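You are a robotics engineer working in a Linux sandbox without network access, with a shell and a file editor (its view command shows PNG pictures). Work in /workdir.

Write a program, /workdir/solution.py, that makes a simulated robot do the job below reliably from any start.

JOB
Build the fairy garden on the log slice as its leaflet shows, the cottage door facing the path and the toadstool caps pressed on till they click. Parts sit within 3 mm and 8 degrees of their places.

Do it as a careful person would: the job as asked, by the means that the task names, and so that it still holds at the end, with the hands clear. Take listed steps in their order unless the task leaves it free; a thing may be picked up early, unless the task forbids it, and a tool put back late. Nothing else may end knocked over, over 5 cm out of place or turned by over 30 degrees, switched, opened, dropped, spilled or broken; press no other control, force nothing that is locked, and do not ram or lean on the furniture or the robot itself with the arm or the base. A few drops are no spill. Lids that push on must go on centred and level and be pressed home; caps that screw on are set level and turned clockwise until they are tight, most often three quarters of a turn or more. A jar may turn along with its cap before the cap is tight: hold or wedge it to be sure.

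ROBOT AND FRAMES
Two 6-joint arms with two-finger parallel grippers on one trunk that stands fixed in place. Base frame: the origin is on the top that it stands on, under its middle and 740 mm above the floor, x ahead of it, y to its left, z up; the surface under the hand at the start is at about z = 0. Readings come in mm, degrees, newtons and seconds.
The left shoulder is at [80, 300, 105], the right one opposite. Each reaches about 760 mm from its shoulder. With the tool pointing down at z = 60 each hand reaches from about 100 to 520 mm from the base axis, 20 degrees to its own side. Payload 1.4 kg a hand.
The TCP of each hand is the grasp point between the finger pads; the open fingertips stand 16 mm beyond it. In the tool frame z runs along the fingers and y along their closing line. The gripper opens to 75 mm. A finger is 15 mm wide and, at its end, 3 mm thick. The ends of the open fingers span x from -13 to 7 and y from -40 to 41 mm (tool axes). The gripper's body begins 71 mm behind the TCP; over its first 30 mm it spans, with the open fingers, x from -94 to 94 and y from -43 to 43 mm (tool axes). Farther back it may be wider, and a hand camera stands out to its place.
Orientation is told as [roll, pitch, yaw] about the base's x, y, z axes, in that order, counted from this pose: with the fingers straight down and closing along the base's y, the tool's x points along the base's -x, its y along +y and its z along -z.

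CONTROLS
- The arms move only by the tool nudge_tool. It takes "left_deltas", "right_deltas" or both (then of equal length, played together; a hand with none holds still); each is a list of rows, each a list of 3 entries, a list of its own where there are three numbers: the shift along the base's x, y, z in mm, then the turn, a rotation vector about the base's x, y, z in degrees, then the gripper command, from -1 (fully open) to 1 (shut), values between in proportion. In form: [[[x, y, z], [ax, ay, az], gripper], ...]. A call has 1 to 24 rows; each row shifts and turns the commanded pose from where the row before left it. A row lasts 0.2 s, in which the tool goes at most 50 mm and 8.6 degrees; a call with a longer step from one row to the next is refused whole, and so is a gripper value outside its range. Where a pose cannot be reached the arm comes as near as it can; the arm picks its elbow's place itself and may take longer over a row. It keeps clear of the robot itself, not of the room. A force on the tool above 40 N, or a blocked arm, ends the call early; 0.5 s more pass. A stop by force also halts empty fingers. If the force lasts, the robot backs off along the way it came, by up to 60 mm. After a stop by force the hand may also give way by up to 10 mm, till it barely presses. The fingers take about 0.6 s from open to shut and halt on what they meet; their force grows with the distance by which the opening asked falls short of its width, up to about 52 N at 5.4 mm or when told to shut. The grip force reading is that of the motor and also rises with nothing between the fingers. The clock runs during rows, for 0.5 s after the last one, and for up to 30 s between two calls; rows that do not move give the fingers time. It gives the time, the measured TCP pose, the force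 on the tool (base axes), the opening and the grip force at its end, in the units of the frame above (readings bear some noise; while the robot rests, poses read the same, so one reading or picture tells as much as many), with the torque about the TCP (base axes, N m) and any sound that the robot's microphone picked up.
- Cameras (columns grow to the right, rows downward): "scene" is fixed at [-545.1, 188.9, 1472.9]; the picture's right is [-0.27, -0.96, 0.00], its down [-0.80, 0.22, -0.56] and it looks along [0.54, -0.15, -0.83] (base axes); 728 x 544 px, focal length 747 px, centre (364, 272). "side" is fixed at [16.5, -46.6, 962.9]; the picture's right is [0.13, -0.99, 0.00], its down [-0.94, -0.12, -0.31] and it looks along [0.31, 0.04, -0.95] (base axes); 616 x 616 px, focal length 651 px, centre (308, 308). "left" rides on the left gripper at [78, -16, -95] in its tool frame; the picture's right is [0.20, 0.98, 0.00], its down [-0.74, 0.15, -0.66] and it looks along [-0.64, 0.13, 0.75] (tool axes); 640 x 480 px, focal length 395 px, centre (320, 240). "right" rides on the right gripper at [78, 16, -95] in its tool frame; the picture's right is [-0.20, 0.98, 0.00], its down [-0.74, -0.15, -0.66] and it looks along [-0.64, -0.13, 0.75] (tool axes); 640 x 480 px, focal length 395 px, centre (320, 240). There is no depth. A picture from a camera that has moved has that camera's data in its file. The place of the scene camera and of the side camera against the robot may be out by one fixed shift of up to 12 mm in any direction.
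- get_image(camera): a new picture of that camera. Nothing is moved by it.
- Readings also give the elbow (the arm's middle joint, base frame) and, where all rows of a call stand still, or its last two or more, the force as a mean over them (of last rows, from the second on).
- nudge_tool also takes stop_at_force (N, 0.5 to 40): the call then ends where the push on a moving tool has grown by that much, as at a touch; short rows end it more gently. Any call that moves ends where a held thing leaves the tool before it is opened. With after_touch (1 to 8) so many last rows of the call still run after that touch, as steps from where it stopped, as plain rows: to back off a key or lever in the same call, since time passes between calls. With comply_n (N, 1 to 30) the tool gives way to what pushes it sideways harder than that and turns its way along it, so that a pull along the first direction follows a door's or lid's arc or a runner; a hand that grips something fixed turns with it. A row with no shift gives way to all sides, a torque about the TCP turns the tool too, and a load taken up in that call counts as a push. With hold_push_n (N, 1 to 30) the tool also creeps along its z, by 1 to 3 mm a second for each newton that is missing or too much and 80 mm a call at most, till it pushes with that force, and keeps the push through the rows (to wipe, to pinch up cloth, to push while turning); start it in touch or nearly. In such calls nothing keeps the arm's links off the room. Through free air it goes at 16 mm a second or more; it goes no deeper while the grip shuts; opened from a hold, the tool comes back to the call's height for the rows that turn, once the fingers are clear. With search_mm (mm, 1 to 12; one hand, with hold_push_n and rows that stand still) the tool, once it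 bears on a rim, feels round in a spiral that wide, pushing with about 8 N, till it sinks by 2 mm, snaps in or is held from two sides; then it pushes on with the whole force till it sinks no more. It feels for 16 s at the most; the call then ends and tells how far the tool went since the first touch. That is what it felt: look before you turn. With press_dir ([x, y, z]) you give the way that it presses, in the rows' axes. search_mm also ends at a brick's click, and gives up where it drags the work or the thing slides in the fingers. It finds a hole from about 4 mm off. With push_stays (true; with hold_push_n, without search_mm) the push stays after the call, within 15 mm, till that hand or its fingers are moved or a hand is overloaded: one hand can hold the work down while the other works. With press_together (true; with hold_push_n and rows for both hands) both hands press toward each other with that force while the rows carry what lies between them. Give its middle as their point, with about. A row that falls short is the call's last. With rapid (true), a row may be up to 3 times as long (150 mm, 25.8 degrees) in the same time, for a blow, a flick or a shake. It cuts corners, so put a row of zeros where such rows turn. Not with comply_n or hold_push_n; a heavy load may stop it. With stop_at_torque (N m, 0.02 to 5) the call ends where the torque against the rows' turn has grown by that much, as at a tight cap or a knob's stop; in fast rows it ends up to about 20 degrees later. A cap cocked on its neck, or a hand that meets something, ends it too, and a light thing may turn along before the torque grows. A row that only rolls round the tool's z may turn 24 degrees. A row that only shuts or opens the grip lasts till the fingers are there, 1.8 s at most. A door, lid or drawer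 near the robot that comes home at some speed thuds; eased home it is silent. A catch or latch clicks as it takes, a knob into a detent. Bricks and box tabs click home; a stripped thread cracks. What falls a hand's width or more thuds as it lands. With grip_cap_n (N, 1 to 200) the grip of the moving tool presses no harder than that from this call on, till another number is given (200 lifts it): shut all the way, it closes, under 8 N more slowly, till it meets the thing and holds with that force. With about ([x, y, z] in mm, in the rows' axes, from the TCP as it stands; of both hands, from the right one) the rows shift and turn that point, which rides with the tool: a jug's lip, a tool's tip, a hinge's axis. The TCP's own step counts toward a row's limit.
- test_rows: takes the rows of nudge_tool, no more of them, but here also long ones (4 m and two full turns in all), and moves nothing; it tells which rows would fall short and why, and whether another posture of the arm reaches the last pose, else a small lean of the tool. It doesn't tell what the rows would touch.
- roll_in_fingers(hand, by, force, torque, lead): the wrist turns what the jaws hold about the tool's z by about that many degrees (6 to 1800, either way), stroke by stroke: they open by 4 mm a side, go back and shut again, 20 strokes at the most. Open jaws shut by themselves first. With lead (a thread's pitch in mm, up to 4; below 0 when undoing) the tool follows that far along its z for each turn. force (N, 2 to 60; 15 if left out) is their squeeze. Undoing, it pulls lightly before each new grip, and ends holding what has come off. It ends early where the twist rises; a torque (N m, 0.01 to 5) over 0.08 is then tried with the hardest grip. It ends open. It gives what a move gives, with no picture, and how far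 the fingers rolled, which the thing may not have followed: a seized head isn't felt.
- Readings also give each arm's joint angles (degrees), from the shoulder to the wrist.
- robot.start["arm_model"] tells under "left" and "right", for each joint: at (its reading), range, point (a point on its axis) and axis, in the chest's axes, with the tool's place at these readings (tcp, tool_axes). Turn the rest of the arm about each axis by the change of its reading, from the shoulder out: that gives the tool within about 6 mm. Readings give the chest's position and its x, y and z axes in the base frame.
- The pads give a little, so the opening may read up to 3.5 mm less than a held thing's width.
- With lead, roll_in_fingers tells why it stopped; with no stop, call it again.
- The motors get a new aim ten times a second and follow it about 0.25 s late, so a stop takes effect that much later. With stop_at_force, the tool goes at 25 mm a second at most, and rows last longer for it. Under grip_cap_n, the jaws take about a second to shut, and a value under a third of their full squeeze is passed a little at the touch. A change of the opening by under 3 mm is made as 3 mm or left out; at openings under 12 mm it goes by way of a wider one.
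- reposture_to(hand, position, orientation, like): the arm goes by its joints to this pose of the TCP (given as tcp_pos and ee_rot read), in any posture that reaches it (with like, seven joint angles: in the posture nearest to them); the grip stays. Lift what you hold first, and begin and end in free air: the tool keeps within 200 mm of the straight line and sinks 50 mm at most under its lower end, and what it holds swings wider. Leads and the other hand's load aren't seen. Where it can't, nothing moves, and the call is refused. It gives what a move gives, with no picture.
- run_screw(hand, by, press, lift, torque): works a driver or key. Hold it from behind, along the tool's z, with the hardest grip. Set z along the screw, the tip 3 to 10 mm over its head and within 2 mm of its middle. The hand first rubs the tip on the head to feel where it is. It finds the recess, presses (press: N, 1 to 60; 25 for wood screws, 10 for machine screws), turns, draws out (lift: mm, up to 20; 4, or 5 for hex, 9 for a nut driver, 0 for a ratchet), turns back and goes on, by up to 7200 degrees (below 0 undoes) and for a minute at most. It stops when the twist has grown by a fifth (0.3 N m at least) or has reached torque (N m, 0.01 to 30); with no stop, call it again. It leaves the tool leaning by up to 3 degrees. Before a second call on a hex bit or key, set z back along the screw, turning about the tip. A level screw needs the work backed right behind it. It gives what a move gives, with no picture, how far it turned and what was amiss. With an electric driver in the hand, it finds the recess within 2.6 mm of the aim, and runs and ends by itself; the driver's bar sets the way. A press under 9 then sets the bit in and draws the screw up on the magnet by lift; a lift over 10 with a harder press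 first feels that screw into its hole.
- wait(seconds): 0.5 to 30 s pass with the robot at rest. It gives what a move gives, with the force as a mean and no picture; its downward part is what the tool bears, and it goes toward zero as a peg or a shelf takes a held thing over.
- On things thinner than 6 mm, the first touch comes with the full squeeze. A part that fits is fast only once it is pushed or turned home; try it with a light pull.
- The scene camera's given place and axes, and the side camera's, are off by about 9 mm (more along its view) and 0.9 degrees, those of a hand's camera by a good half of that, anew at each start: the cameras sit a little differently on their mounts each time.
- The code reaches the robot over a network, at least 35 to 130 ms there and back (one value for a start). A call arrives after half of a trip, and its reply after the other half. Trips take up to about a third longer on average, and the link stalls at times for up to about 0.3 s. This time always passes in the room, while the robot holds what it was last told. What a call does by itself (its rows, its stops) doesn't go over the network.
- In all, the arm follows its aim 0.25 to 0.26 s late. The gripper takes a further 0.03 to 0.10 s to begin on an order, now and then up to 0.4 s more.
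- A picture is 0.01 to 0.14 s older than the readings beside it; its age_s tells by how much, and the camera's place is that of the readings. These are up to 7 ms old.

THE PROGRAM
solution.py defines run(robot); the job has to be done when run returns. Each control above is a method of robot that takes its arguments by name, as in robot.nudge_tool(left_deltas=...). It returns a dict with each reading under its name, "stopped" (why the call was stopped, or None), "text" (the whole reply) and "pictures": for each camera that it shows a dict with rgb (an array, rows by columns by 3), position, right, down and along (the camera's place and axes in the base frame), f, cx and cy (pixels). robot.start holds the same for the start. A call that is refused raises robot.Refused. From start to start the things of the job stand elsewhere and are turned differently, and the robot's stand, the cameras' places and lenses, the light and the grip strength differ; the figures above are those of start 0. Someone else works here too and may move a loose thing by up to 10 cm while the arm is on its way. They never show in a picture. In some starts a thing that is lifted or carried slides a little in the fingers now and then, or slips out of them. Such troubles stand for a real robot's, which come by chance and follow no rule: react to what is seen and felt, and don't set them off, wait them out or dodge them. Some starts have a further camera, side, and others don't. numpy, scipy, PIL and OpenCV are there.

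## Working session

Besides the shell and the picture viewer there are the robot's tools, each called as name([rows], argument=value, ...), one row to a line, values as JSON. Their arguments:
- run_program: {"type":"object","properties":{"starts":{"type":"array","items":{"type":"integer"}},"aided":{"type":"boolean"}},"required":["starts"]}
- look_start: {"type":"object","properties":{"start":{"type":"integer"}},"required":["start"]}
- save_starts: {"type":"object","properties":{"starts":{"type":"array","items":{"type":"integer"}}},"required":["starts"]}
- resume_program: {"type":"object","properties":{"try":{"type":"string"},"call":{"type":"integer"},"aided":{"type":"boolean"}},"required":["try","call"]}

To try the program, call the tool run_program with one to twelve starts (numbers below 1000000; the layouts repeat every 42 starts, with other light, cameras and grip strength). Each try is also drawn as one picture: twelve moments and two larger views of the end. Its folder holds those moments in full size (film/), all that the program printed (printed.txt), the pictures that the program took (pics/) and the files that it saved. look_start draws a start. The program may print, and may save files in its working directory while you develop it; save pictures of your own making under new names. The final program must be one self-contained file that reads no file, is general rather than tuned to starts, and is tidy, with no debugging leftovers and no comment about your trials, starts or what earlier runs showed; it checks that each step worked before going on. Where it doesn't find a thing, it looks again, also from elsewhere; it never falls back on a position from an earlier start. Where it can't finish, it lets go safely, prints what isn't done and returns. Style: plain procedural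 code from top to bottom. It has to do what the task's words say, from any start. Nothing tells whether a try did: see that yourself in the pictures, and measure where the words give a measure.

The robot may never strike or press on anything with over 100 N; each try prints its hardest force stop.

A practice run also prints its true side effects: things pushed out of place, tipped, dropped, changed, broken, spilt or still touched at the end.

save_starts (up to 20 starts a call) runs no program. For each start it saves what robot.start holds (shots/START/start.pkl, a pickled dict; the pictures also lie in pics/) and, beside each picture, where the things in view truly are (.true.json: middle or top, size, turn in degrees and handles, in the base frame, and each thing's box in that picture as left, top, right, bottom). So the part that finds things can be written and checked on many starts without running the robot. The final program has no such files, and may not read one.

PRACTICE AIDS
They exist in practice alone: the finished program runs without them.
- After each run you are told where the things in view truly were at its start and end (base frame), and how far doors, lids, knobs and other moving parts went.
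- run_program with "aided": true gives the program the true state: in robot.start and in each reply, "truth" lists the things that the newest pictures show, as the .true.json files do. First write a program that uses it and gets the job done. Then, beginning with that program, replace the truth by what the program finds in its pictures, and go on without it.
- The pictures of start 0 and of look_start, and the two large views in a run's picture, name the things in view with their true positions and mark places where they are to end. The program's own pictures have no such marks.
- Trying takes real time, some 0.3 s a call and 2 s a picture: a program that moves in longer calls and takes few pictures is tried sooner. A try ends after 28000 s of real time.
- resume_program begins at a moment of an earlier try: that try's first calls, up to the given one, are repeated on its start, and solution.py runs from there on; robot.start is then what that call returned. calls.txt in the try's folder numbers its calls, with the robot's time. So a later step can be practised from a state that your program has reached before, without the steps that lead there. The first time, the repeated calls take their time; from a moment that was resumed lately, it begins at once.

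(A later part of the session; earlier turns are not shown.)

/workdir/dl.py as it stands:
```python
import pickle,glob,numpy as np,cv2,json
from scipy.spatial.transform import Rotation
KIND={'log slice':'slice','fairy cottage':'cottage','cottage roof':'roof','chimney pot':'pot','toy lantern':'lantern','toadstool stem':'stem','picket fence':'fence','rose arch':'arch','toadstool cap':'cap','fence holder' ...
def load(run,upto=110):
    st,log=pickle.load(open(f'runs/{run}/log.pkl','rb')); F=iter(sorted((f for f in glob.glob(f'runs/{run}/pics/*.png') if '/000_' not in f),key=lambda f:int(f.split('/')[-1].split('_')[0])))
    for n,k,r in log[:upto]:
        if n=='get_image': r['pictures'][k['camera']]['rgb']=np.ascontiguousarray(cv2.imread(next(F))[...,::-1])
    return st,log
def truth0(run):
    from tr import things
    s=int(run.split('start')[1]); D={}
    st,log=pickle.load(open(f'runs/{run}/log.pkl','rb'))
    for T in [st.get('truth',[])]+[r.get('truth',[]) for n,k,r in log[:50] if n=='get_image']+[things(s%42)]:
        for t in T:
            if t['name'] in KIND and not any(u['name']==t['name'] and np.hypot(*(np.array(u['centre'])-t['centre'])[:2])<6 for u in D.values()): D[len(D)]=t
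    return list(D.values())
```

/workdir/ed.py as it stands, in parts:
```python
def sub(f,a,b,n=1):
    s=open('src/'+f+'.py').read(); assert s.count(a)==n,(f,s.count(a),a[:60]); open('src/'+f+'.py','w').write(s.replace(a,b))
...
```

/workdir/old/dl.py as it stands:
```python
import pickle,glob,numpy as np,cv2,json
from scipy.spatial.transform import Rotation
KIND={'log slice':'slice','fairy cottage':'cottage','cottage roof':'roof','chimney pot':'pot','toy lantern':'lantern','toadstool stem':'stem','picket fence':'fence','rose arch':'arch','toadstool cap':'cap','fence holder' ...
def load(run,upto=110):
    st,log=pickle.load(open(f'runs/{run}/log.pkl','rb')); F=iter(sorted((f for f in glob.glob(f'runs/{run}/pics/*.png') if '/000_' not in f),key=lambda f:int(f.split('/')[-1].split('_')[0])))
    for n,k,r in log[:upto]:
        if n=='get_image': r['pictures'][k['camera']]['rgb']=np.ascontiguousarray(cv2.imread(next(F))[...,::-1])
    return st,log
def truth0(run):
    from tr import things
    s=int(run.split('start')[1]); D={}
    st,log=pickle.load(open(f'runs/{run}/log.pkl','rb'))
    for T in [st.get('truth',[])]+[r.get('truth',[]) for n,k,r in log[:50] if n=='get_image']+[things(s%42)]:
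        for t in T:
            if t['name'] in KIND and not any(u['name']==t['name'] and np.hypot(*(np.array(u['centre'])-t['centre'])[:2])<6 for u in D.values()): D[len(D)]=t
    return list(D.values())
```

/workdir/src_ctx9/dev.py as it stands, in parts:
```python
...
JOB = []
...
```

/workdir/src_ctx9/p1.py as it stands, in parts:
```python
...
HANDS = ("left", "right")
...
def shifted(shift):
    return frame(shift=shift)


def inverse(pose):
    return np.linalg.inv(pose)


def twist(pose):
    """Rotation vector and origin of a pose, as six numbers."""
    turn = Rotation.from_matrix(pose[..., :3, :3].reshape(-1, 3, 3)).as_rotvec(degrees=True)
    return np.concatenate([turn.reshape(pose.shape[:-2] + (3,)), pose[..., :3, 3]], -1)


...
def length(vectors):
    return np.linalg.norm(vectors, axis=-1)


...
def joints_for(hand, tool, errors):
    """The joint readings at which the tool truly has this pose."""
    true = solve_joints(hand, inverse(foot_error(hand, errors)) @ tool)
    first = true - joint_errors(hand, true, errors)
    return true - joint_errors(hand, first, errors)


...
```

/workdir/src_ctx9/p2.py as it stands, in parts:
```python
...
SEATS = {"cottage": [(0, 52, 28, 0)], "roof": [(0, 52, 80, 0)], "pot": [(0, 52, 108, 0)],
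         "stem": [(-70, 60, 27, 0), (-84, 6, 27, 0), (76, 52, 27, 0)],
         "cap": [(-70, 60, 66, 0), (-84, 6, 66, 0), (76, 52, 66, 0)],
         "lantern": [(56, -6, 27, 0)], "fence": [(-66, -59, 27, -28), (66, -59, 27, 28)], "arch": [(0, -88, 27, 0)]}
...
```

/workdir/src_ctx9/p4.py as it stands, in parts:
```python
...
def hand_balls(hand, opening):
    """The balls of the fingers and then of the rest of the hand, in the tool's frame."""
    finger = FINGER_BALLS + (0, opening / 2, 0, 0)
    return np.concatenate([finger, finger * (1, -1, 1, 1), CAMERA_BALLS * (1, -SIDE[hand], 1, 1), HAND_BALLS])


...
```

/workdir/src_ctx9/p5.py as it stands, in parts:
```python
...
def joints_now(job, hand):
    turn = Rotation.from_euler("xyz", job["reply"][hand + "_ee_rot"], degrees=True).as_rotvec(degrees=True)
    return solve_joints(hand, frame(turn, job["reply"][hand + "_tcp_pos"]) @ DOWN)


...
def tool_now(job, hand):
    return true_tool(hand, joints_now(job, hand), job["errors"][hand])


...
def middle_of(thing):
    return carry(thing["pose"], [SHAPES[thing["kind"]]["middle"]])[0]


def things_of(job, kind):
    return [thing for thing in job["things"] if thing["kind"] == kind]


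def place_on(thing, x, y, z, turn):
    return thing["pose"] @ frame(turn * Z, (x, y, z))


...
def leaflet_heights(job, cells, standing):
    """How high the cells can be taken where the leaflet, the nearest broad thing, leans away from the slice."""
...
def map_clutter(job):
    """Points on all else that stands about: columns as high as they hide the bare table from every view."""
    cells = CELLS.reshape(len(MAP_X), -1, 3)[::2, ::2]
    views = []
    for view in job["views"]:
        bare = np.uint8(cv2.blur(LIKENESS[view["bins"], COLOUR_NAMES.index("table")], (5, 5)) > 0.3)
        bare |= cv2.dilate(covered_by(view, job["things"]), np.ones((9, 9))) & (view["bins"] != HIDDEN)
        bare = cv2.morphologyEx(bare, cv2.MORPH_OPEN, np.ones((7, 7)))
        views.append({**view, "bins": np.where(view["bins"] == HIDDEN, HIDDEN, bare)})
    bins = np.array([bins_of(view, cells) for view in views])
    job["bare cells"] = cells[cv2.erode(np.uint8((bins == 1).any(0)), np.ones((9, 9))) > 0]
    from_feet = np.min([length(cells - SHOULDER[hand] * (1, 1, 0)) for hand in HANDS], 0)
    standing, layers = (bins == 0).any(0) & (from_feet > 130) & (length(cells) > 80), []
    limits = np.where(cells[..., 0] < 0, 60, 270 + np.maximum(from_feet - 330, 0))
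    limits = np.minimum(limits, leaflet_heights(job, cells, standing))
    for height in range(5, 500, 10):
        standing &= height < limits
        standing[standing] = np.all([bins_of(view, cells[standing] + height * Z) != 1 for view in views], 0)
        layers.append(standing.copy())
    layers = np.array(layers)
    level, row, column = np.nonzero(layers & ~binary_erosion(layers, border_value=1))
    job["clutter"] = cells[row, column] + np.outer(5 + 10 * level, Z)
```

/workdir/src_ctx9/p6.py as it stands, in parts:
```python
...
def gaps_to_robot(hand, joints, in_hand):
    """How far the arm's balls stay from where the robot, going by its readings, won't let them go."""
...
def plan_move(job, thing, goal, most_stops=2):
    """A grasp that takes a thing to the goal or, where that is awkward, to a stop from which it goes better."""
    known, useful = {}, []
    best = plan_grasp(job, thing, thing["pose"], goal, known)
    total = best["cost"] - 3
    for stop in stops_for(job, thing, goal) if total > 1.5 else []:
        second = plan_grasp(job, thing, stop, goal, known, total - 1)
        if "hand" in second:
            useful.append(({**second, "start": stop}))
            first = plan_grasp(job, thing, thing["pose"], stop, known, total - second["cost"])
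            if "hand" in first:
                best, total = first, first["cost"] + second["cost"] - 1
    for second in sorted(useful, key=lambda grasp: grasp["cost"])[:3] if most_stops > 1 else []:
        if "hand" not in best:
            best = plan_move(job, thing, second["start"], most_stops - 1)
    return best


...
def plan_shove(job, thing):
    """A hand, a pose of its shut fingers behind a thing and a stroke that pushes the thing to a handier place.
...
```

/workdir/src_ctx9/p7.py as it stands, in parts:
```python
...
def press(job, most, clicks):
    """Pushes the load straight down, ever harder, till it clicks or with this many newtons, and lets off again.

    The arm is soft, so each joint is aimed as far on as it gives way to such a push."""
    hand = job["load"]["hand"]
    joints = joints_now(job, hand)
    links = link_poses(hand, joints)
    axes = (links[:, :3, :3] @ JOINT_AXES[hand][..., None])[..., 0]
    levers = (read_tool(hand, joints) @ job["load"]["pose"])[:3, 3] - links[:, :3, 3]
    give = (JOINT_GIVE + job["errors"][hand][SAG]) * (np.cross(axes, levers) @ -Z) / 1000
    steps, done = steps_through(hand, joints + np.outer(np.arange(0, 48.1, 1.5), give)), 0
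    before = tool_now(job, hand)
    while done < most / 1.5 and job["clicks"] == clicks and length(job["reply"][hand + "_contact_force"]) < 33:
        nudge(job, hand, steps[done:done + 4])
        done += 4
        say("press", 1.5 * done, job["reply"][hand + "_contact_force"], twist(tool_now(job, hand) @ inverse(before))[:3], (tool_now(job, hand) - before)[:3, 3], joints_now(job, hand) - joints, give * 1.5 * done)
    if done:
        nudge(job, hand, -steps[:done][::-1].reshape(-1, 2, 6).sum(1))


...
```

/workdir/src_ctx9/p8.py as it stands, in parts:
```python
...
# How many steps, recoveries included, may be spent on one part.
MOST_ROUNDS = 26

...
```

View /workdir/shots/35/pics/000_scene.png

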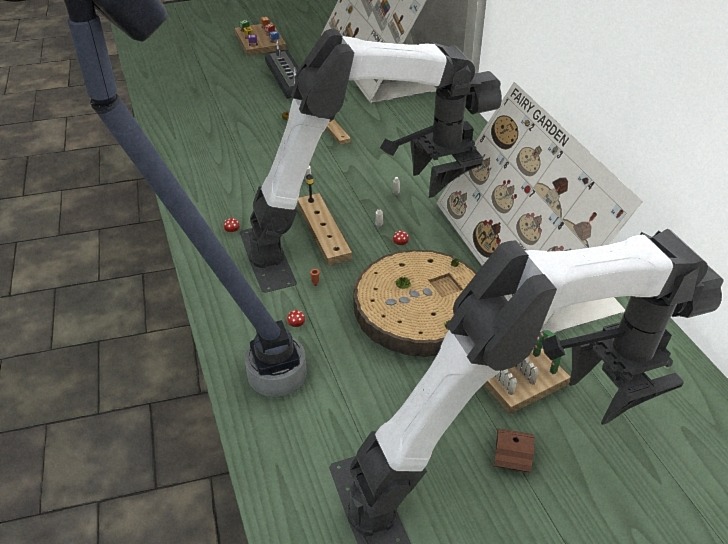

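```bash
cd /workdir && cat src/p1.py src/p2.py src/p4.py
```

```text
"""Builds the fairy garden on the log slice.

The hand cameras do all the seeing. Every thing is modelled as a few coloured convex pieces, and its pose comes
from fitting the model's edges to a picture. The same fits calibrate the arms, whose readings are some degrees off.
Poses are 4 x 4 matrices in the base frame; lengths are in mm and angles in degrees.
"""
import collections
import contextlib
import functools

import cv2
import numpy as np
from scipy.ndimage import binary_erosion
from scipy.sparse.csgraph import dijkstra
from scipy.spatial import ConvexHull, cKDTree
from scipy.spatial.transform import Rotation

HANDS = ("left", "right")
OTHER = {"left": "right", "right": "left"}
SIDE = {"left": 1, "right": -1}
X, Y, Z = np.eye(3)
DOWN = np.diag([-1.0, 1, -1, 1])


class Setback(Exception):
    """A step that didn't work out."""


# ---------------------------------------------------------------- poses

def frame(turn=(0, 0, 0), shift=(0, 0, 0)):
    """The pose (or stack of poses) with this rotation vector and origin."""
    turn, shift = np.broadcast_arrays(np.radians(turn), np.asarray(shift, float))
    angle = np.linalg.norm(turn, axis=-1)[..., None, None] + 1e-12
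    cross = np.zeros(turn.shape + (3,))
    cross[..., [2, 0, 1], [1, 2, 0]] = turn
    cross[..., [1, 2, 0], [2, 0, 1]] = -turn
    cross /= angle
    pose = np.zeros(turn.shape[:-1] + (4, 4))
    pose[..., :3, :3] = np.eye(3) + np.sin(angle) * cross + (1 - np.cos(angle)) * cross @ cross
    pose[..., :3, 3] = shift
    pose[..., 3, 3] = 1
    return pose


def turned(axis, angle):
    return frame(np.multiply.outer(angle, axis))


def shifted(shift):
    return frame(shift=shift)


def inverse(pose):
    return np.linalg.inv(pose)


def twist(pose):
    """Rotation vector and origin of a pose, as six numbers."""
    turn = Rotation.from_matrix(pose[..., :3, :3].reshape(-1, 3, 3)).as_rotvec(degrees=True)
    return np.concatenate([turn.reshape(pose.shape[:-2] + (3,)), pose[..., :3, 3]], -1)


def adjoint(pose):
    """The matrix that carries a small twist out of the pose's frame."""
    matrix = np.zeros(pose.shape[:-2] + (6, 6))
    matrix[..., :3, :3] = matrix[..., 3:, 3:] = pose[..., :3, :3]
    matrix[..., 3:, :3] = np.radians(np.cross(pose[..., :3, 3:], pose[..., :3, :3], axis=-2))
    return matrix


def carry(pose, points):
    """Points given in the pose's frame, in the frame that the pose is given in."""
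    return np.asarray(points, float) @ np.swapaxes(pose[..., :3, :3], -1, -2) + pose[..., None, :3, 3]


def length(vectors):
    return np.linalg.norm(vectors, axis=-1)


def unit(vectors):
    return vectors / (length(vectors)[..., None] + 1e-12)


def angle_between(first, second):
    return np.degrees(np.arccos(np.clip((unit(first) * unit(second)).sum(-1), -1, 1)))


def grid(*axes):
    """Every combination of the values along the axes, one to a row."""
    return np.stack(np.meshgrid(*axes, indexing="ij"), -1).reshape(-1, len(axes)).astype(float)


# ---------------------------------------------------------------- the arms' kinematics

JOINT_LOW = np.array([-148, -88, 20, -88, 2, -118.0])
JOINT_HIGH = np.array([173, 118, 175, 88, 178, 118.0])
JOINT_ZERO = np.array([0, 0, 0, 0, 90, 0.0])
JOINT_AXES = {hand: np.array([-side * Z, Y, Y, Y, -side * X, -side * Z]) for hand, side in SIDE.items()}
SHOULDER = {hand: np.array([60, 300.0 * side, 105]) for hand, side in SIDE.items()}
LINKS = {hand: np.array([SHOULDER[hand], 20 * X, 264 * Z, (-60, 0, 245), 74.5 * Z, (0, 0, 0)]) for hand in HANDS}
WRIST_TO_TCP = shifted((44, 0, 166))
CAMERA_MOUNT = {"left": frame((-34.37, -27.96, 74.69), (78, -16, -95)),
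                "right": frame((-29.51, -36.25, 96.81), (78, 16, -95))}
LINK_MASSES = np.array([0, 1.2, 1.0, 0.45, 0.4, 0.7])
LINK_MIDDLES = np.array([(0, 0, 0), (0, 0, 132), (-30, 0, 122), (0, 0, 37), (0, 0, 30), (9, 0, 81.0)])

# What the readings leave out: joint offsets, joint sag per N m, the foot's turn and shift, the camera mount's.
OFFSETS, SAG, FOOT, MOUNT = (slice(start, start + 6) for start in (0, 6, 12, 18))
USUAL_ERRORS = np.array([0, 0, 0, 0, 0, 0, 0, 0.04, 0.015, 0.42, 0.95, 0, 0, -0.8, 0, 0, 0, 0, 0, 0, 0, 0, 0, 0])
NO_ERRORS = np.zeros(24)
ERROR_SPREAD = np.array([0.7, 0.7, 0.7, 2.5, 2, 3, 0.01, 0.02, 0.02, 0.2, 0.35, 0.01,
                         0.4, 0.6, 0.3, 6, 6, 3, 0.15, 0.15, 0.15, 0.25, 0.25, 0.35])


def link_poses(hand, joints):
    """The poses of the six links, for one set of joint angles or a stack of them."""
    steps = frame((np.asarray(joints) - JOINT_ZERO)[..., None] * JOINT_AXES[hand], LINKS[hand])
    for index in range(1, 6):
        steps[..., index, :, :] = steps[..., index - 1, :, :] @ steps[..., index, :, :]
    return steps


def read_tool(hand, joints):
    """The tool pose that the robot reads at these joint angles."""
    return link_poses(hand, joints)[..., 5, :, :] @ WRIST_TO_TCP


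def solve_joints(hand, tool):
    """The joint angles at which the robot reads this tool pose; NaN where it is too far away."""
    side = SIDE[hand]
    wrist = (tool @ inverse(WRIST_TO_TCP))[..., :3, 3] - SHOULDER[hand]
    azimuth = np.degrees(np.arctan2(wrist[..., 1], wrist[..., 0]))
    local = turned(Z, -azimuth) @ tool
    pitch = np.arctan2(local[..., 0, 2], local[..., 2, 2]) % (2 * np.pi)
    swing = -np.degrees(np.arcsin(np.clip(local[..., 1, 2], -1, 1)))
    rest = turned(X, -swing) @ turned(Y, -np.degrees(pitch)) @ local
    roll = np.degrees(np.arctan2(rest[..., 1, 0], rest[..., 0, 0]))
    out = length(wrist[..., :2]) - 20 - 74.5 * np.sin(pitch)
    up = wrist[..., 2] - 74.5 * np.cos(pitch)
    upper, fore = 264.0, np.hypot(60, 245)
    cosine = (out ** 2 + up ** 2 - upper ** 2 - fore ** 2) / (2 * upper * fore)
    bend = np.where(abs(cosine) < 0.995, np.arccos(np.clip(cosine, -1, 1)), np.nan)
    shoulder = np.arctan2(out, up) - np.arctan2(fore * np.sin(bend), upper + fore * cosine)
    elbow = bend + np.arctan2(60, 245)
    shoulder, elbow, pitch = np.degrees([shoulder, elbow, pitch])
    return np.stack([-side * azimuth, shoulder, elbow, pitch - shoulder - elbow, 90 - side * swing, -side * roll], -1)


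def joint_errors(hand, joints, errors):
    """How far the joints truly stand from their readings: offsets, and sag under the arm's weight."""
    links = link_poses(hand, joints)
    turns, origins = links[..., :3, :3], links[..., :3, 3]
    axes = (turns @ JOINT_AXES[hand][..., None])[..., 0]
    moments = ((turns @ LINK_MIDDLES[..., None])[..., 0] + origins) * LINK_MASSES[:, None]
    beyond = np.triu(np.ones((6, 6)))
    lever = beyond @ moments - (beyond @ LINK_MASSES)[:, None] * origins
    torques = 0.00981 * (axes[..., 1] * lever[..., 0] - axes[..., 0] * lever[..., 1])
    return errors[OFFSETS] + errors[SAG] * torques


def foot_error(hand, errors):
    foot = shifted(SHOULDER[hand] * (1, 1, 0))
    return foot @ frame(errors[FOOT][:3], errors[FOOT][3:]) @ inverse(foot)


def true_links(hand, joints, errors):
    return foot_error(hand, errors) @ link_poses(hand, joints + joint_errors(hand, joints, errors))


def true_tool(hand, joints, errors):
    return true_links(hand, joints, errors)[..., 5, :, :] @ WRIST_TO_TCP


def true_mount(hand, errors):
    return CAMERA_MOUNT[hand] @ frame(errors[MOUNT][:3], errors[MOUNT][3:])


def true_camera(hand, joints, errors):
    return true_tool(hand, joints, errors) @ true_mount(hand, errors)


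def joints_for(hand, tool, errors):
    """The joint readings at which the tool truly has this pose."""
    true = solve_joints(hand, inverse(foot_error(hand, errors)) @ tool)
    first = true - joint_errors(hand, true, errors)
    return true - joint_errors(hand, first, errors)


def joint_room(joints):
    """Degrees left to the nearest joint limit; far below zero where there is no solution."""
    return np.nan_to_num(np.minimum(joints - JOINT_LOW, JOINT_HIGH - joints), nan=-1e3).min(-1)


# ---------------------------------------------------------------- shapes

def block(colour, xs, ys, zs):
    return colour, grid(xs, ys, zs)


def lathe(colour, *profile, at=(0, 0), sides=24):
    """A turned piece from its (radius, height) profile."""
    angles = np.linspace(0, 2 * np.pi, sides, endpoint=False)
    return colour, np.array([(at[0] + r * np.cos(a), at[1] + r * np.sin(a), z) for r, z in profile for a in angles])


def prism(colour, outline, ys):
    """A piece with this (x, z) outline, drawn out along y."""
    return colour, np.array([(x, y, z) for x, z in outline for y in ys], float)


def placed(piece, pose):
    return piece[0], carry(pose, piece[1])


def solid(pieces):
    """Faces, edges and extent of a shape that is made of coloured convex pieces."""
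    hulls = [ConvexHull(corners) for _, corners in pieces]
    ends, sides = [], []
    for hull in (hull for hull, (colour, _) in zip(hulls, pieces) if colour not in RAGGED):
        for index, (triangle, neighbours) in enumerate(zip(hull.simplices, hull.neighbors)):
            for corner, neighbour in enumerate(neighbours):
                normals = hull.equations[[index, neighbour], :3]
                if neighbour > index and normals[0] @ normals[1] < 0.9999:
                    ends.append(hull.points[np.delete(triangle, corner)])
                    sides.append(normals)
    faces = [np.unique(hull.equations.round(6), axis=0) for hull in hulls]
    most = max(map(len, faces))
    corners = np.concatenate([hull.points for hull in hulls])
    middles = np.array([(hull.min_bound + hull.max_bound) / 2 for hull in hulls])
    middle = (corners.min(0) + corners.max(0)) / 2
    return {"faces": np.array([np.pad(planes, ((0, most - len(planes)), (0, 0)), "edge") for planes in faces]),
            "colours": np.array([COLOUR_NAMES.index(colour) for colour, _ in pieces]),
            "middles": middles, "radii": np.array([length(h.points - m).max() for h, m in zip(hulls, middles)]),
            "pieces": [hull.points[hull.vertices] for hull in hulls], "corners": corners, "middle": middle,
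            "radius": length(corners - middle).max(), "ends": np.array(ends), "sides": np.array(sides)}


def with_skin(shape, step):
    """Adds points on the shape's surface, about a step apart."""
    low, high = shape["corners"].min(0), shape["corners"].max(0)
    skin = []
    for axis, sign in grid(range(3), (1, -1)).astype(int):
        spans = [np.linspace(a + 0.3, b - 0.3, int((b - a) / step) + 2) for a, b in zip(low, high)]
        spans[axis] = [(low if sign > 0 else high)[axis]]
        eye = shape["middle"] - 5000 * sign * np.eye(3)[axis]
        rays = unit(grid(*spans) - eye)
        depth, owner, _, normal = cast([(shape, shifted(-eye))], rays)
        skin.append((eye + rays * depth[:, None])[(owner == 0) & (abs(normal[:, axis]) > 0.5)])
    return {**shape, "skin": np.concatenate(skin)}


def cast(scene, rays):
    """What rays from the origin meet first among the (shape, pose) pairs: depth, index, colour and normal."""
    depth, owner = np.full(len(rays), 1e4), np.full(len(rays), -1)
    colour, normal = np.full(len(rays), -1), np.zeros((len(rays), 3))
    directions = unit(rays)
    for index, (shape, pose) in enumerate(scene):
        middles = carry(pose, shape["middles"])
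        along = np.maximum(directions @ middles.T, 0)
        ray, piece = np.nonzero((middles ** 2).sum(1) - along ** 2 < shape["radii"] ** 2)
        if not len(ray):
            continue
        normals = shape["faces"][..., :3] @ pose[:3, :3].T
        inside = normals @ pose[:3, 3] - shape["faces"][..., 3] - 0.04
        slope = (normals[piece] @ rays[ray, :, None])[..., 0]
        crossing = inside[piece] / np.where(slope == 0, -1e-9, slope)
        entries = np.where(slope <= 0, crossing, -1e9)
        entry = entries.max(1)
        hits = np.nonzero((entry < np.where(slope <= 0, 1e9, crossing).min(1)) & (entry > 0) & (entry < depth[ray]))[0]
        hits = hits[np.argsort(-entry[hits])]
        ray, piece = ray[hits], piece[hits]
        depth[ray], owner[ray], colour[ray] = entry[hits], index, shape["colours"][piece]
        normal[ray] = normals[piece, entries[hits].argmax(1)]
    return depth, owner, colour, normal


def half_round(radius, height, count):
    return [(radius * np.cos(a), height + radius * np.sin(a)) for a in np.linspace(0, np.pi, count)]


def pegs(colour):
    return [lathe(colour, (1.7, 0), (2.9, 1.5), (2.9, 11), at=(x, 0), sides=12) for x in (-22, 22)]


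def hole(at, radius, top):
    return lathe("dark", (radius, top - 1), (radius, top), at=at, sides=16)


def stone(number):
    corners = lathe("stone", (1, 37.5), (1, 38.8), sides=7)[1] * (10.7, 8.4, 1)
    return placed(("stone", corners), frame(23.5 * number * Z, (3 * (-1) ** number, 12 - 24 * number, 0)))


def finger_pieces(opening, depth):
    tip = [(6.9, 0.1, 15.9), (-5.3, 0.1, 15.9), (5.7, 3.1, 14.2), (-5, 2.5, 14.2)]
    waist = [(6, 0.1, -11.4), (5.8, 7.5, -11.4), (-30.1, 0.9, -11.4), (-29, 3, -11.4)]
    root = waist + np.array([(0, 0, -1), (0, 0.413, -1), (-0.92, 0.066, -1), (-0.92, 0.09, -1)]) * (depth - 11.4)
    return [("grey", (np.array(corners) + opening / 2 * Y) * (1, side, 1))
            for corners in (tip + waist, [*waist, *root]) for side in (1, -1)]


# Where the parts go, in the frame of the slice: x, y, height of the part's foot, and turn.
SEATS = {"cottage": [(0, 52, 28, 0)], "roof": [(0, 52, 80, 0)], "pot": [(0, 52, 108, 0)],
         "stem": [(-70, 60, 27, 0), (-84, 6, 27, 0), (76, 52, 27, 0)],
         "cap": [(-70, 60, 66, 0), (-84, 6, 66, 0), (76, 52, 66, 0)],
         "lantern": [(56, -6, 27, 0)], "fence": [(-66, -59, 27, -28), (66, -59, 27, 28)], "arch": [(0, -88, 27, 0)]}
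ARCH_RIMS = list(zip(half_round(18, 55, 7), half_round(26, 55, 7)))

PIECES = {
    "slice": [lathe("bark", (121, 0), (121, 36.2), sides=32), lathe("rings", (112, 34), (112, 36.8), sides=32)]
    + [hole(seat[:2], 5.2, 37) for seat in SEATS["stem"]] + [hole(SEATS["lantern"][0][:2], 4.2, 37)]
    + [hole(carry(frame(turn * Z, (x, y, 0)), [peg * X])[0, :2], 3.3, 37)
       for x, y, _, turn in SEATS["fence"] + SEATS["arch"] for peg in (-22, 22)]
    + [stone(number) for number in range(4)]
    + [lathe("leaf", (r, 36), (r, 38 + 0.6 * r), (r / 2, 38 + r), at=(x, y), sides=8)
       for x, y, r in ((-40, 96, 11), (41, 96, 12), (96, 6, 13), (-35, -17, 15))],
    "cottage": [block("cream", (-25, 25), (-22, 22), (0, 60)), block("shade", (-20, 20), (-16.5, 16.5), (59, 60.1)),
                prism("blue", [(-8.3, 11), (8.3, 11)] + half_round(8.3, 34, 7), (-22.3, -21))]
    + [block("yellow", xs, ys, (32.3, 46.2)) for side in (1, -1)
       for xs, ys in (((11.2 * side, 21.6 * side), (-22.3, -21)), ((24 * side, 25.3 * side), (-5.2, 5.2)))],
    "roof": [block("wood", (-18.5, 18.5), (-15.7, 15.7), (0, 8)), hole((0, 0), 4.2, 38.4),
             prism("brown", [(side * x, z) for side in (1, -1) for x, z in ((33.4, 8), (33.4, 12.7), (9, 38.3))],
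                   (-27.3, 27.3))],
    "pot": [lathe("orange", (2.7, 0), (3.7, 1), (3.7, 10)), lathe("orange", (7.4, 10), (7, 30.2)),
            lathe("orange", (8.5, 30.2), (8.5, 34)), lathe("black", (5.35, 33), (5.35, 34.1))],
    "stem": [lathe("white", (3.5, 0), (4.85, 1.3), (4.85, 11)), lathe("white", (8.5, 11), (7.2, 39)),
             lathe("white", (4, 39), (4, 45.7), (2.7, 47))],
    "cap": [lathe("red", (16.1, 0), (16.1, 8.1), (14.7, 11.5), (12.3, 14.5), (8.5, 17), (4, 18.4), (1, 19), sides=32)],
    "lantern": [lathe("black", (2.8, 0), (3.8, 1), (3.8, 11)), lathe("black", (7, 11), (2.8, 20.6)),
                lathe("black", (2.8, 20.6), (2.8, 57.6), sides=16), lathe("black", (6.9, 57.6), (6.9, 60.4)),
                lathe("yellow", (6.9, 60.4), (6.8, 71.5)), lathe("black", (7.9, 71.5), (7.9, 73.4), (1.8, 79.5))],
    "fence": pegs("white") + [block("white", (-22, 22), (-1.8, 1.8), (z - 2.5, z + 2.5)) for z in (18, 32)]
    + [prism("white", [(x - 4, 11.5), (x + 4, 11.5), (x + 4, 42.4), (x, 46.5), (x - 4, 42.4)], (-3.4, 3.4))
       for x in range(-22, 23, 11)],
    "arch": pegs("green") + [block("green", (18 * side, 26 * side), (-5, 5), (11, 55)) for side in (1, -1)]
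    + [prism("green", first + second, (-5, 5)) for first, second in zip(ARCH_RIMS, ARCH_RIMS[1:])],
    "fence holder": [block("wood", (-45, 45), (-62, 62), (0, 20))],
    "peg holder": [block("wood", (-105, 105), (-25, 25), (0, 20))],
}
SKIN_STEPS = {"slice": 5, "fence holder": 5, "peg holder": 5, "cottage": 3.5, "roof": 3.5}
SHAPES = {kind: with_skin(solid(pieces), SKIN_STEPS.get(kind, 2.5)) for kind, pieces in PIECES.items()}

# For each kind: its main colour, the turn about its own axis that leaves it the same, and the ways it can rest.
UPRIGHT, ON_FACE, UPSIDE_DOWN = (0, 0, 0), (90, 0, 0), (180, 0, 0)
KINDS = {
    "slice": ("rings", 360, [UPRIGHT]),
    "fence holder": ("wood", 180, [UPRIGHT]), "peg holder": ("wood", 180, [UPRIGHT]),
    "cottage": ("cream", 360, [UPRIGHT, ON_FACE, (-90, 0, 0), (0, 90, 0), (0, -90, 0), UPSIDE_DOWN]),
    "roof": ("brown", 180, [UPRIGHT, ON_FACE, (0, 28, 0), (0, 134, 0), UPSIDE_DOWN]),
    "pot": ("orange", 15, [UPRIGHT, (87, 0, 0), UPSIDE_DOWN]), "stem": ("white", 15, [UPRIGHT, (93, 0, 0)]),
    "cap": ("red", 15, [UPRIGHT, UPSIDE_DOWN]), "lantern": ("yellow", 15, [(89, 0, 0)]),
    "fence": ("white", 180, [ON_FACE]), "arch": ("green", 180, [ON_FACE]),
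}
# How many there are of each kind, in the order in which they are looked for.
COUNTS = {"slice": 1, "fence holder": 1, "peg holder": 1, "cottage": 1, "roof": 1, "fence": 2, "arch": 1, "stem": 3,
          "cap": 3, "lantern": 1, "pot": 1}
# The things that others stand on or in: the heights of their tops, and their holes.
TOPS = {"slice": 38, "fence holder": 20, "peg holder": 20}
SOCKETS = {"slice": SEATS, "fence holder": {kind: [(0, y, 9, 0) for y in (-44, 0, 44)] for kind in ("fence", "arch")},
           "peg holder": {kind: [(x, 0, 9.5, 0) for x in range(-84, 85, 42)] for kind in ("lantern", "pot")}}


# ---------------------------------------------------------------- the robot's bulk, as balls (x, y, z, radius)

FINGER_BALLS = np.concatenate([
    np.linspace((6.5 - front, front, z, front), (x + back, back, z, back), count) for z, x, front, back, count in (
        (14.3, -6, 1.7, 1.6, 4), (10.5, -10, 2, 1.8, 4), (6, -14, 2.4, 2, 5), (1, -19, 2.8, 2.2, 5),
        (-5, -24, 3.3, 2.5, 5), (-12, -31, 4, 3, 5), (-21, -40, 6, 4, 5), (-32, -52, 9, 5, 5),
        (-45, -67, 12, 7, 5), (-59, -94, 14, 9, 6))])
HAND_BALLS = np.concatenate([np.c_[grid((-80, -55, -32, -8), (-30, 0, 30), [-78]), np.full(12, 16)],
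                             np.linspace((-44, 0, -105, 32), (-44, 0, -185, 32), 4)])
CAMERA_BALLS = np.array([(0, 0, -115, 10), (22, 4, -113, 10), (44, 8, -110, 10), (64, 12, -107, 10),
                         (87, 18, -105, 22)])
LINK_BALLS = [np.linspace((0, 0, -85, 36), (10, 0, 0, 50), 3), np.linspace((0, 0, 45, 38), (0, 0, 264, 42), 6),
              np.linspace((-60, 0, 30, 38), (-60, 0, 245, 40), 6),
              np.array([(0, 0, 40, 36), (-45, 0, 74.5, 34), (-70, 0, 74.5, 38)])]
MAST_BALLS = np.concatenate([np.c_[grid((-17, 17), (-17, 17), (10, 32)), np.full(8, 25)], [(0, 0, 70, 38)],
                             np.linspace((0, 0, 100, 28), (-120, 0, 400, 28), 9)])


def hand_balls(hand, opening):
    """The balls of the fingers and then of the rest of the hand, in the tool's frame."""
    finger = FINGER_BALLS + (0, opening / 2, 0, 0)
    return np.concatenate([finger, finger * (1, -1, 1, 1), CAMERA_BALLS * (1, -SIDE[hand], 1, 1), HAND_BALLS])


def arm_balls(hand, joints, errors, in_hand):
    """Centres and radii of the balls in the hand and then of the links from the wrist down, in the base frame."""
    links = true_links(hand, joints, errors)
    groups = [(links[..., 5, :, :] @ WRIST_TO_TCP, in_hand)]
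    groups += [(links[..., index, :, :], LINK_BALLS[index]) for index in (3, 2, 1, 0)]
    return (np.concatenate([carry(pose, balls[:, :3]) for pose, balls in groups], -2),
            np.concatenate([balls[:, 3] for _, balls in groups]))
```

```bash
cd /workdir && cat > t13.py <<'E'
from off2 import *
job=pickle.load(open('runs/021_start35/job.pkl','rb'))
C=job['clutter']; s=(abs(C[:,1]-417)<130)&(C[:,0]<130)&(C[:,0]>-130)
xs=np.arange(120,-131,-10); ys=np.arange(540,280,-10)
print('    ',' '.join('%3d'%y for y in ys))
B={tuple(b[:2]) for b in job['bare cells']}
for x in xs:
    print('%4d'%x,' '.join('%3s'%(int(C[(C[:,0]==x)&(C[:,1]==y),2].max(initial=0)) or ('b' if (x,y) in B else '.')) for y in ys))
E
python t13.py; grep -n "found\|^[0-9]* [0-9]*s cap" runs/021_start35/say.txt | cut -c1-330 | head; ls v/job*.pkl | wc -l
```

```text
     540 530 520 510 500 490 480 470 460 450 440 430 420 410 400 390 380 370 360 350 340 330 320 310 300 290
 120   b   b   b   b   b   b   b   b   b   b   b   .   .   .   .   .   .   .   .   .   .   .   .   .   .   .
 110   b   b   b   b   b   b   b   b   b   b   b   .   .   .   .   .   .   .   .   .   .   .   .   .   .   .
 100   b   b   b   b   b   b   b   b   b   b   b   .   .   .   .   .   .   .   .   .   .   .   .   .   .   .
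  90   b   b   b   b   b   b   b   b   b   b   b   .   .   .   .   .   .   .   .   .   .   .   .   .   .   .
  80   b   b   b   b   b   b   b   b   b   b   b   .   .   .   .   .   .   .   .   .   .   .   .   .   .   .
  70   b   b   b   b   b   b   b   b   b   b   b   .   .   .   .   .   .   .   .   .   .   .   .   .   .   .
  60   b   b   b   b   b   b   b   b   b   b   b   .   .   .   .   .   .   .   .   .   .   .   .   .   .   .
  50   b   b   b   b   b   b   b   b   b   b   b   .   .   .   .   .   .   .   .   .   .   .   .   .   .   .
  40   b   b   b   b   b   b   b   b   b   b   b   .   .   .   .   .   .   .   .   .   .   .   .   .   .   .
  30   b   b   b   b   b   b   b   b   b   .   .   .   .   .   .   .   .   .   .   .   .   .   .   .   .   .
  20   b   b   b   b   b   b   b   b   b   .   .   .   .   .   .   .   .   .   .   .   .   .   .   .   .   .
  10   .   .   .   .   .   .   .   .   .   .   .   .   .   .   .   .   .   .   .   .   .   .   .   .   .   .
   0   .   .   .   .   .   .   .   .   .   .   .   .   .   .   .   .   .   .   .   .   .   .   .   .   .   .
 -10   .   .   .   .   .   .   .   .   .   .   .   .   .  55   .   .   .   .   .   .   .   .   .   .   .   .
 -20   .   .   .   .   .   .   .   .   .   .   .   .   .  55   .   .   .   .   .   .   .   .   .   .   .   .
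 -30   .   .   .   .  55  55  55  55  55  55  55  55  55  55  55   .   .   .   .   .   .   .   .   .   .   .
 -40   .   .   .  55  55  55  55  55  55  55  55  55  55  55  55  55   .   .   .   .   .   .   .   .   .   .
 -50   .   .   .  55  55  55  55  55  55  55  55  55  55  55  55  55  55  55   .   .   .   .   .   .   .   .
 -60   .   .  55  55  55  55  55  55  55  55  55  55  55  55  55  55  55  55  55   .   .   .   .   .   .   .
 -70   .  55  55  55  55  55  55  55  55  55  55  55  55  55  55  55  55  55  55  55  55  55  55  55   .  55
 -80  55  55  55  55  55  55  55  55  55  55  55  55  55  55  55  55  55  55  55  55  55  55  55  55  55  55
 -90  55  55  55  55  55  55  55  55  55  55  55  55  55  55  55  55  55  55  55  55  55  55  55  55  55  55
-100  55  55  55  55  55  55  55  55  55  55  55  55  55  55  55  55  55  55  55  55  55  55  55  55  55  55
-110  55  55  55  55  55  55  55  55  55  55  55  55  55  55  55  55  55  55  55  55  55  55  55  55  55  55
-120  55  55  55  55  55  55  55  55  55  55  55  55  55  55  55  55  55  55  55  55  55  55  55  55  55  55
-130  55  55  55  55  55  55  55  55  55  55  55  55  55  55  55  55  55  55  55  55  55  55  55  55  55  55
42:80 125s cap [(0.05, 348.0, -13.0), (0.03, 346.0, 135.0), (-0.0, 288.0, 143.0)]
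43:80 125s cap [(0.68, 22.0, 419.0), (0.65, 66.0, 106.0), (0.58, 335.0, 246.0), (0.58, 739.0, 133.0), (0.55, 357.0, 778.0), (0.31, 140.0, 193.0), (0.31, 865.0, 42.0), (0.23, 895.0, -120.0)]
60:80 125s cap [(0.05, 348.0, -16.0), (0.03, 347.0, 131.0), (-0.0, 289.0, 140.0)]
61:80 125s cap [(0.68, 22.0, 419.0), (0.57, 740.0, 131.0), (0.57, 362.0, 778.0), (0.3, 865.0, 38.0), (0.23, 895.0, -125.0), (0.21, 484.0, 280.0)]
68:80 125s cap [(0.05, 348.0, -16.0), (0.02, 347.0, 132.0), (-0.0, 289.0, 139.0)]
69:80 125s cap [(0.7, 23.0, 418.0), (0.57, 740.0, 132.0), (0.57, 363.0, 778.0), (0.32, 903.0, 13.0), (0.3, 866.0, 37.0), (0.22, 895.0, -125.0)]
77:85 165s cap [(0.05, 348.0, -16.0), (0.03, 347.0, 132.0), (-0.0, 289.0, 139.0)]
78:85 165s cap [(0.7, 23.0, 418.0), (0.57, 740.0, 133.0), (0.42, 357.0, 774.0), (0.32, 903.0, 13.0), (0.3, 867.0, 37.0), (0.23, 895.0, -125.0)]
85:85 165s cap [(0.05, 348.0, -16.0), (0.02, 347.0, 132.0), (-0.0, 289.0, 139.0)]
86:85 165s cap [(0.68, 23.0, 418.0), (0.57, 740.0, 131.0), (0.42, 357.0, 776.0), (0.32, 903.0, 13.0), (0.3, 866.0, 37.0), (0.22, 895.0, -125.0)]
12
```

```bash
cd /workdir && cat > t14.py <<'E'
from off2 import *
job=pickle.load(open('runs/021_start35/job.pkl','rb')); job['shunned']={h:[] for h in HANDS}
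job['things']=[t for t in job['things'] if not (t['kind']=='cap' and middle_of(t)[1]>400)]
t=[t for t in job['landmarks'] if t['kind']=='cap' and middle_of(t)[1]>400][0]; job['things'].append(t)
job['clutter']=job['clutter'][job['clutter'][:,0]>=0]
goal=place_on(things_of(job,'slice')[0],*SEATS['cap'][2])
p0=t['pose'].copy()
for d in ((0,0),(-5,0),(0,-5),(-5,-5),(5,0),(0,5),(-10,0),(-10,-10)):
    t['pose']=shifted((*d,0))@p0
    g=plan_move(job,t,goal)
    if 'hand' in g:
        J=joints_for(g['hand'],g['tool'],job['errors'][g['hand']])
        print(d,middle_of(t),g['hand'],g['cost'],J,g['goal'] is goal,gaps_to_robot(g['hand'],J,hand_balls(g['hand'],g['opening']))[:-3].min())
    else:
        try:
            h,tool,stroke=plan_shove(job,t); J=joints_for(h,tool,job['errors'][h])
            print(d,'shove',twist(tool),stroke,gaps_to_robot(h,J,hand_balls(h,0))[:-3].min())
        except Setback as e: print(d,e)
E
python t14.py; grep -n "shove\|SETB" runs/021_start35/say.txt | cut -c1-230 | head -30
```

```text
(0, 0) [ 18.06 411.76   9.5 ] left 4.854218545855706 [-117.72   -8.32  138.91   61.25   85.6    15.45] True 3.236714760356061
(-5, 0) [ 13.06 411.76   9.5 ] left 4.309093590033936 [-119.02   -7.8   138.43   61.25   85.84   14.17] True 4.334379270137201
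(0, -5) [ 18.06 406.76   9.5 ] left 6.276039185647796 [-120.3     0.69  134.61   65.36   83.9    12.48] True 1.65601730020651
(-5, -5) [ 13.06 406.76   9.5 ] left 5.739222271196413 [-120.35   -5.43  137.56   62.72   85.35   12.76] True 2.2817459589814133
(5, 0) [ 23.06 411.76   9.5 ] left 6.0602185013304295 [-116.39   -8.82  139.37   61.24   85.36   16.76] True 2.238122931296796
(0, 5) [ 18.06 416.76   9.5 ] left 3.72098288476996 [-117.09   -7.29  138.01   61.09   85.49   16.07] True 5.523531796134033
(-10, 0) [  8.06 411.76   9.5 ] left 3.1873297350028977 [-124.96  -12.39  141.01   59.79   85.16   23.19] True 7.826419488600432
(-10, -10) [  8.06 401.76   9.5 ] left 4.52103724454769 [-127.8   -10.98  140.98   61.34   84.41   20.23] True 4.693519470951162
396:494 680s shove left [151.26, -40.53, -8.61, 16.85, 403.88, 29.33] [40.0, 69.28, -2.5]
399:501 710s SETBACK a move of the left hand ended early: out of reach
405:511 732s shove left [156.57, -50.87, -7.15, 13.25, 401.93, 30.09] [47.02, 64.72, -2.5]
409:523 774s SETBACK a move of the left hand ended early: out of reach
411:524 776s shove left [147.45, -39.51, -9.85, 15.25, 403.69, 28.84] [40.0, 69.28, -2.5]
414:530 799s SETBACK a move of the left hand ended early: out of reach
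416:531 801s shove left [157.7, -70.21, -4.91, 10.42, 403.06, 30.55] [59.45, 53.53, -2.5]
419:537 826s SETBACK a move of the left hand ended early: out of reach
421:538 828s shove left [147.45, -39.51, -9.85, 14.76, 403.71, 28.84] [40.0, 69.28, -2.5]
424:544 852s SETBACK a move of the left hand ended early: out of reach
426:545 854s shove left [157.7, -70.21, -4.91, 10.14, 403.16, 30.55] [59.45, 53.53, -2.5]
429:551 878s SETBACK a move of the left hand ended early: out of reach
431:552 881s shove left [149.09, -31.69, -7.9, 15.35, 403.32, 28.84] [32.54, 73.08, -2.5]
434:558 905s SETBACK a move of the left hand ended early: out of reach
436:559 907s shove left [157.7, -70.21, -4.91, 9.95, 403.2, 30.55] [59.45, 53.53, -2.5]
439:565 931s SETBACK a move of the left hand ended early: out of reach
441:566 933s shove left [143.1, -54.93, -13.7, 8.92, 400.37, 24.24] [53.53, 59.45, -1.25]
444:572 958s SETBACK a move of the left hand ended early: out of reach
450:582 978s shove left [139.47, -53.54, -15.35, 8.15, 399.61, 23.68] [53.53, 59.45, -1.25]
454:594 1017s SETBACK a move of the left hand ended early: out of reach
456:595 1019s shove left [157.7, -70.21, -4.91, 9.64, 403.29, 30.55] [59.45, 53.53, -2.5]
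459:601 1045s SETBACK a move of the left hand ended early: out of reach
461:602 1047s shove left [149.09, -31.69, -7.9, 14.88, 403.45, 28.84] [32.54, 73.08, -2.5]
464:608 1071s SETBACK a move of the left hand ended early: out of reach
466:609 1073s shove left [137.15, -79.18, -16.83, 4.87, 403.45, 24.73] [69.28, 40.0, -1.25]
```

```bash
cd /workdir && python - <<'E'
from ed import *
sub('p5','''    standing, layers = (bins == 0).any(0) & (from_feet > 130) & (length(cells) > 80), []
    limits = np.where(cells[..., 0] < 0, 60, 270 + np.maximum(from_feet - 330, 0))
    limits = np.minimum(limits, leaflet_heights(job, cells, standing))
''','''    standing, layers = (bins == 0).any(0) & (from_feet > 130) & (length(cells) > 80) & (cells[..., 0] >= 0), []
    limits = np.minimum(270 + np.maximum(from_feet - 330, 0), leaflet_heights(job, cells, standing))
''')
sub('p5','"""Points on all else that stands about: columns as high as they hide the bare table from every view."""','"""Points on all else that stands ahead of the robot: columns as high as they hide the table from every view."""')
sub('p6','useful.append(({**second, "start": stop}))','useful.append({**second, "start": stop})')
sub('p7','''    before = tool_now(job, hand)
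    while done''','''    while done''')
sub('p7',''', twist(tool_now(job, hand) @ inverse(before))[:3], (tool_now(job, hand) - before)[:3, 3], joints_now(job, hand) - joints, give * 1.5 * done)''',')')
sub('p8','MOST_ROUNDS = 26','MOST_ROUNDS = 32')
E
cat > final.sh <<'E'
#!/bin/bash
cd /workdir/src; cat p1.py p1b.py p2.py p3.py p4.py p5.py p6.py p7.py p8.py | grep -v -E '^\s*(if .*: )?say\(|JOB\[' > ../final.py; python -m py_compile ../final.py && wc -l ../final.py; grep -n "say\|JOB" ../final.py; awk 'length>120{print FILENAME":"NR": "length}' ../final.py
E
chmod +x final.sh; ./final.sh; ./build.sh; cat slips.py | head -30; cat st.py
```

```text
1841 ../final.py
1437:    """Finds the load's pose in a view by its edges. It may have slid or swung far, if the colours say so too."""
../final.py:236: 121
../final.py:1097: 122
../final.py:1776: 125
1920 ../solution.py
from off2 import *
for d in sorted(glob.glob('runs/01[5-9]_start*')+glob.glob('runs/02*_start*')):
    if not os.path.exists(d+'/log.pkl'): continue
    st,log=pickle.load(open(d+'/log.pkl','rb')); L=open(d+'/say.txt').read().split('\n')
    for n,l in enumerate(L):
        if 'slipped out' in l:
            i=int(l.split()[0]); kind=l.split()[4]
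            r=next(e[2] for e in log[i-1::-1] if isinstance(e[2],dict) and 'left_grip_width' in e[2])
            h=min(HANDS,key=lambda h:r[h+'_grip_width'])
            old=[u['centre'] for e in log[max(0,i-150):i-3] if isinstance(e[2],dict) for u in e[2].get('truth',[]) or [] if KIND.get(u['name'])==kind]
            seen={}
            for e in log[i:i+25]:
                if isinstance(e[2],dict):
                    for u in e[2].get('truth',[]) or []:
                        if KIND.get(u['name'])==kind and all(length(np.subtract(u['centre'],o))>3 for o in old): seen[tuple(np.round(np.array(u['centre'])/8))]=(u['centre'],u.get('tilt'))
            print(d[5:],i,kind,r[h+'_tcp_pos'],list(seen.values())[:3])
"""Summary of the tries of a run: st.py 015"""
import sys,glob,re
for d in sorted(glob.glob(f'runs/{sys.argv[1]}_start*'),key=lambda d:int(d.split('start')[1])):
    L=open(d+'/say.txt').read().split('\n'); n=lambda w:sum(w in l for l in L)
    print(d[5:],L[-2],'| lowered',n(' lowered'),'seated',n(' seated'),'lineups',n('line up'),'relays',sum(' plan ' in l and l.endswith('False') for l in L),'veto',n(' veto'),'heard',[l.split(' ',2)[0]+l.split(':')[1] for l in L if ' heard' in l and 'snap' not in l])
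    for l in L:
        if 'SETBACK' in l or 'Error' in l: print('     ',l[:170])
```

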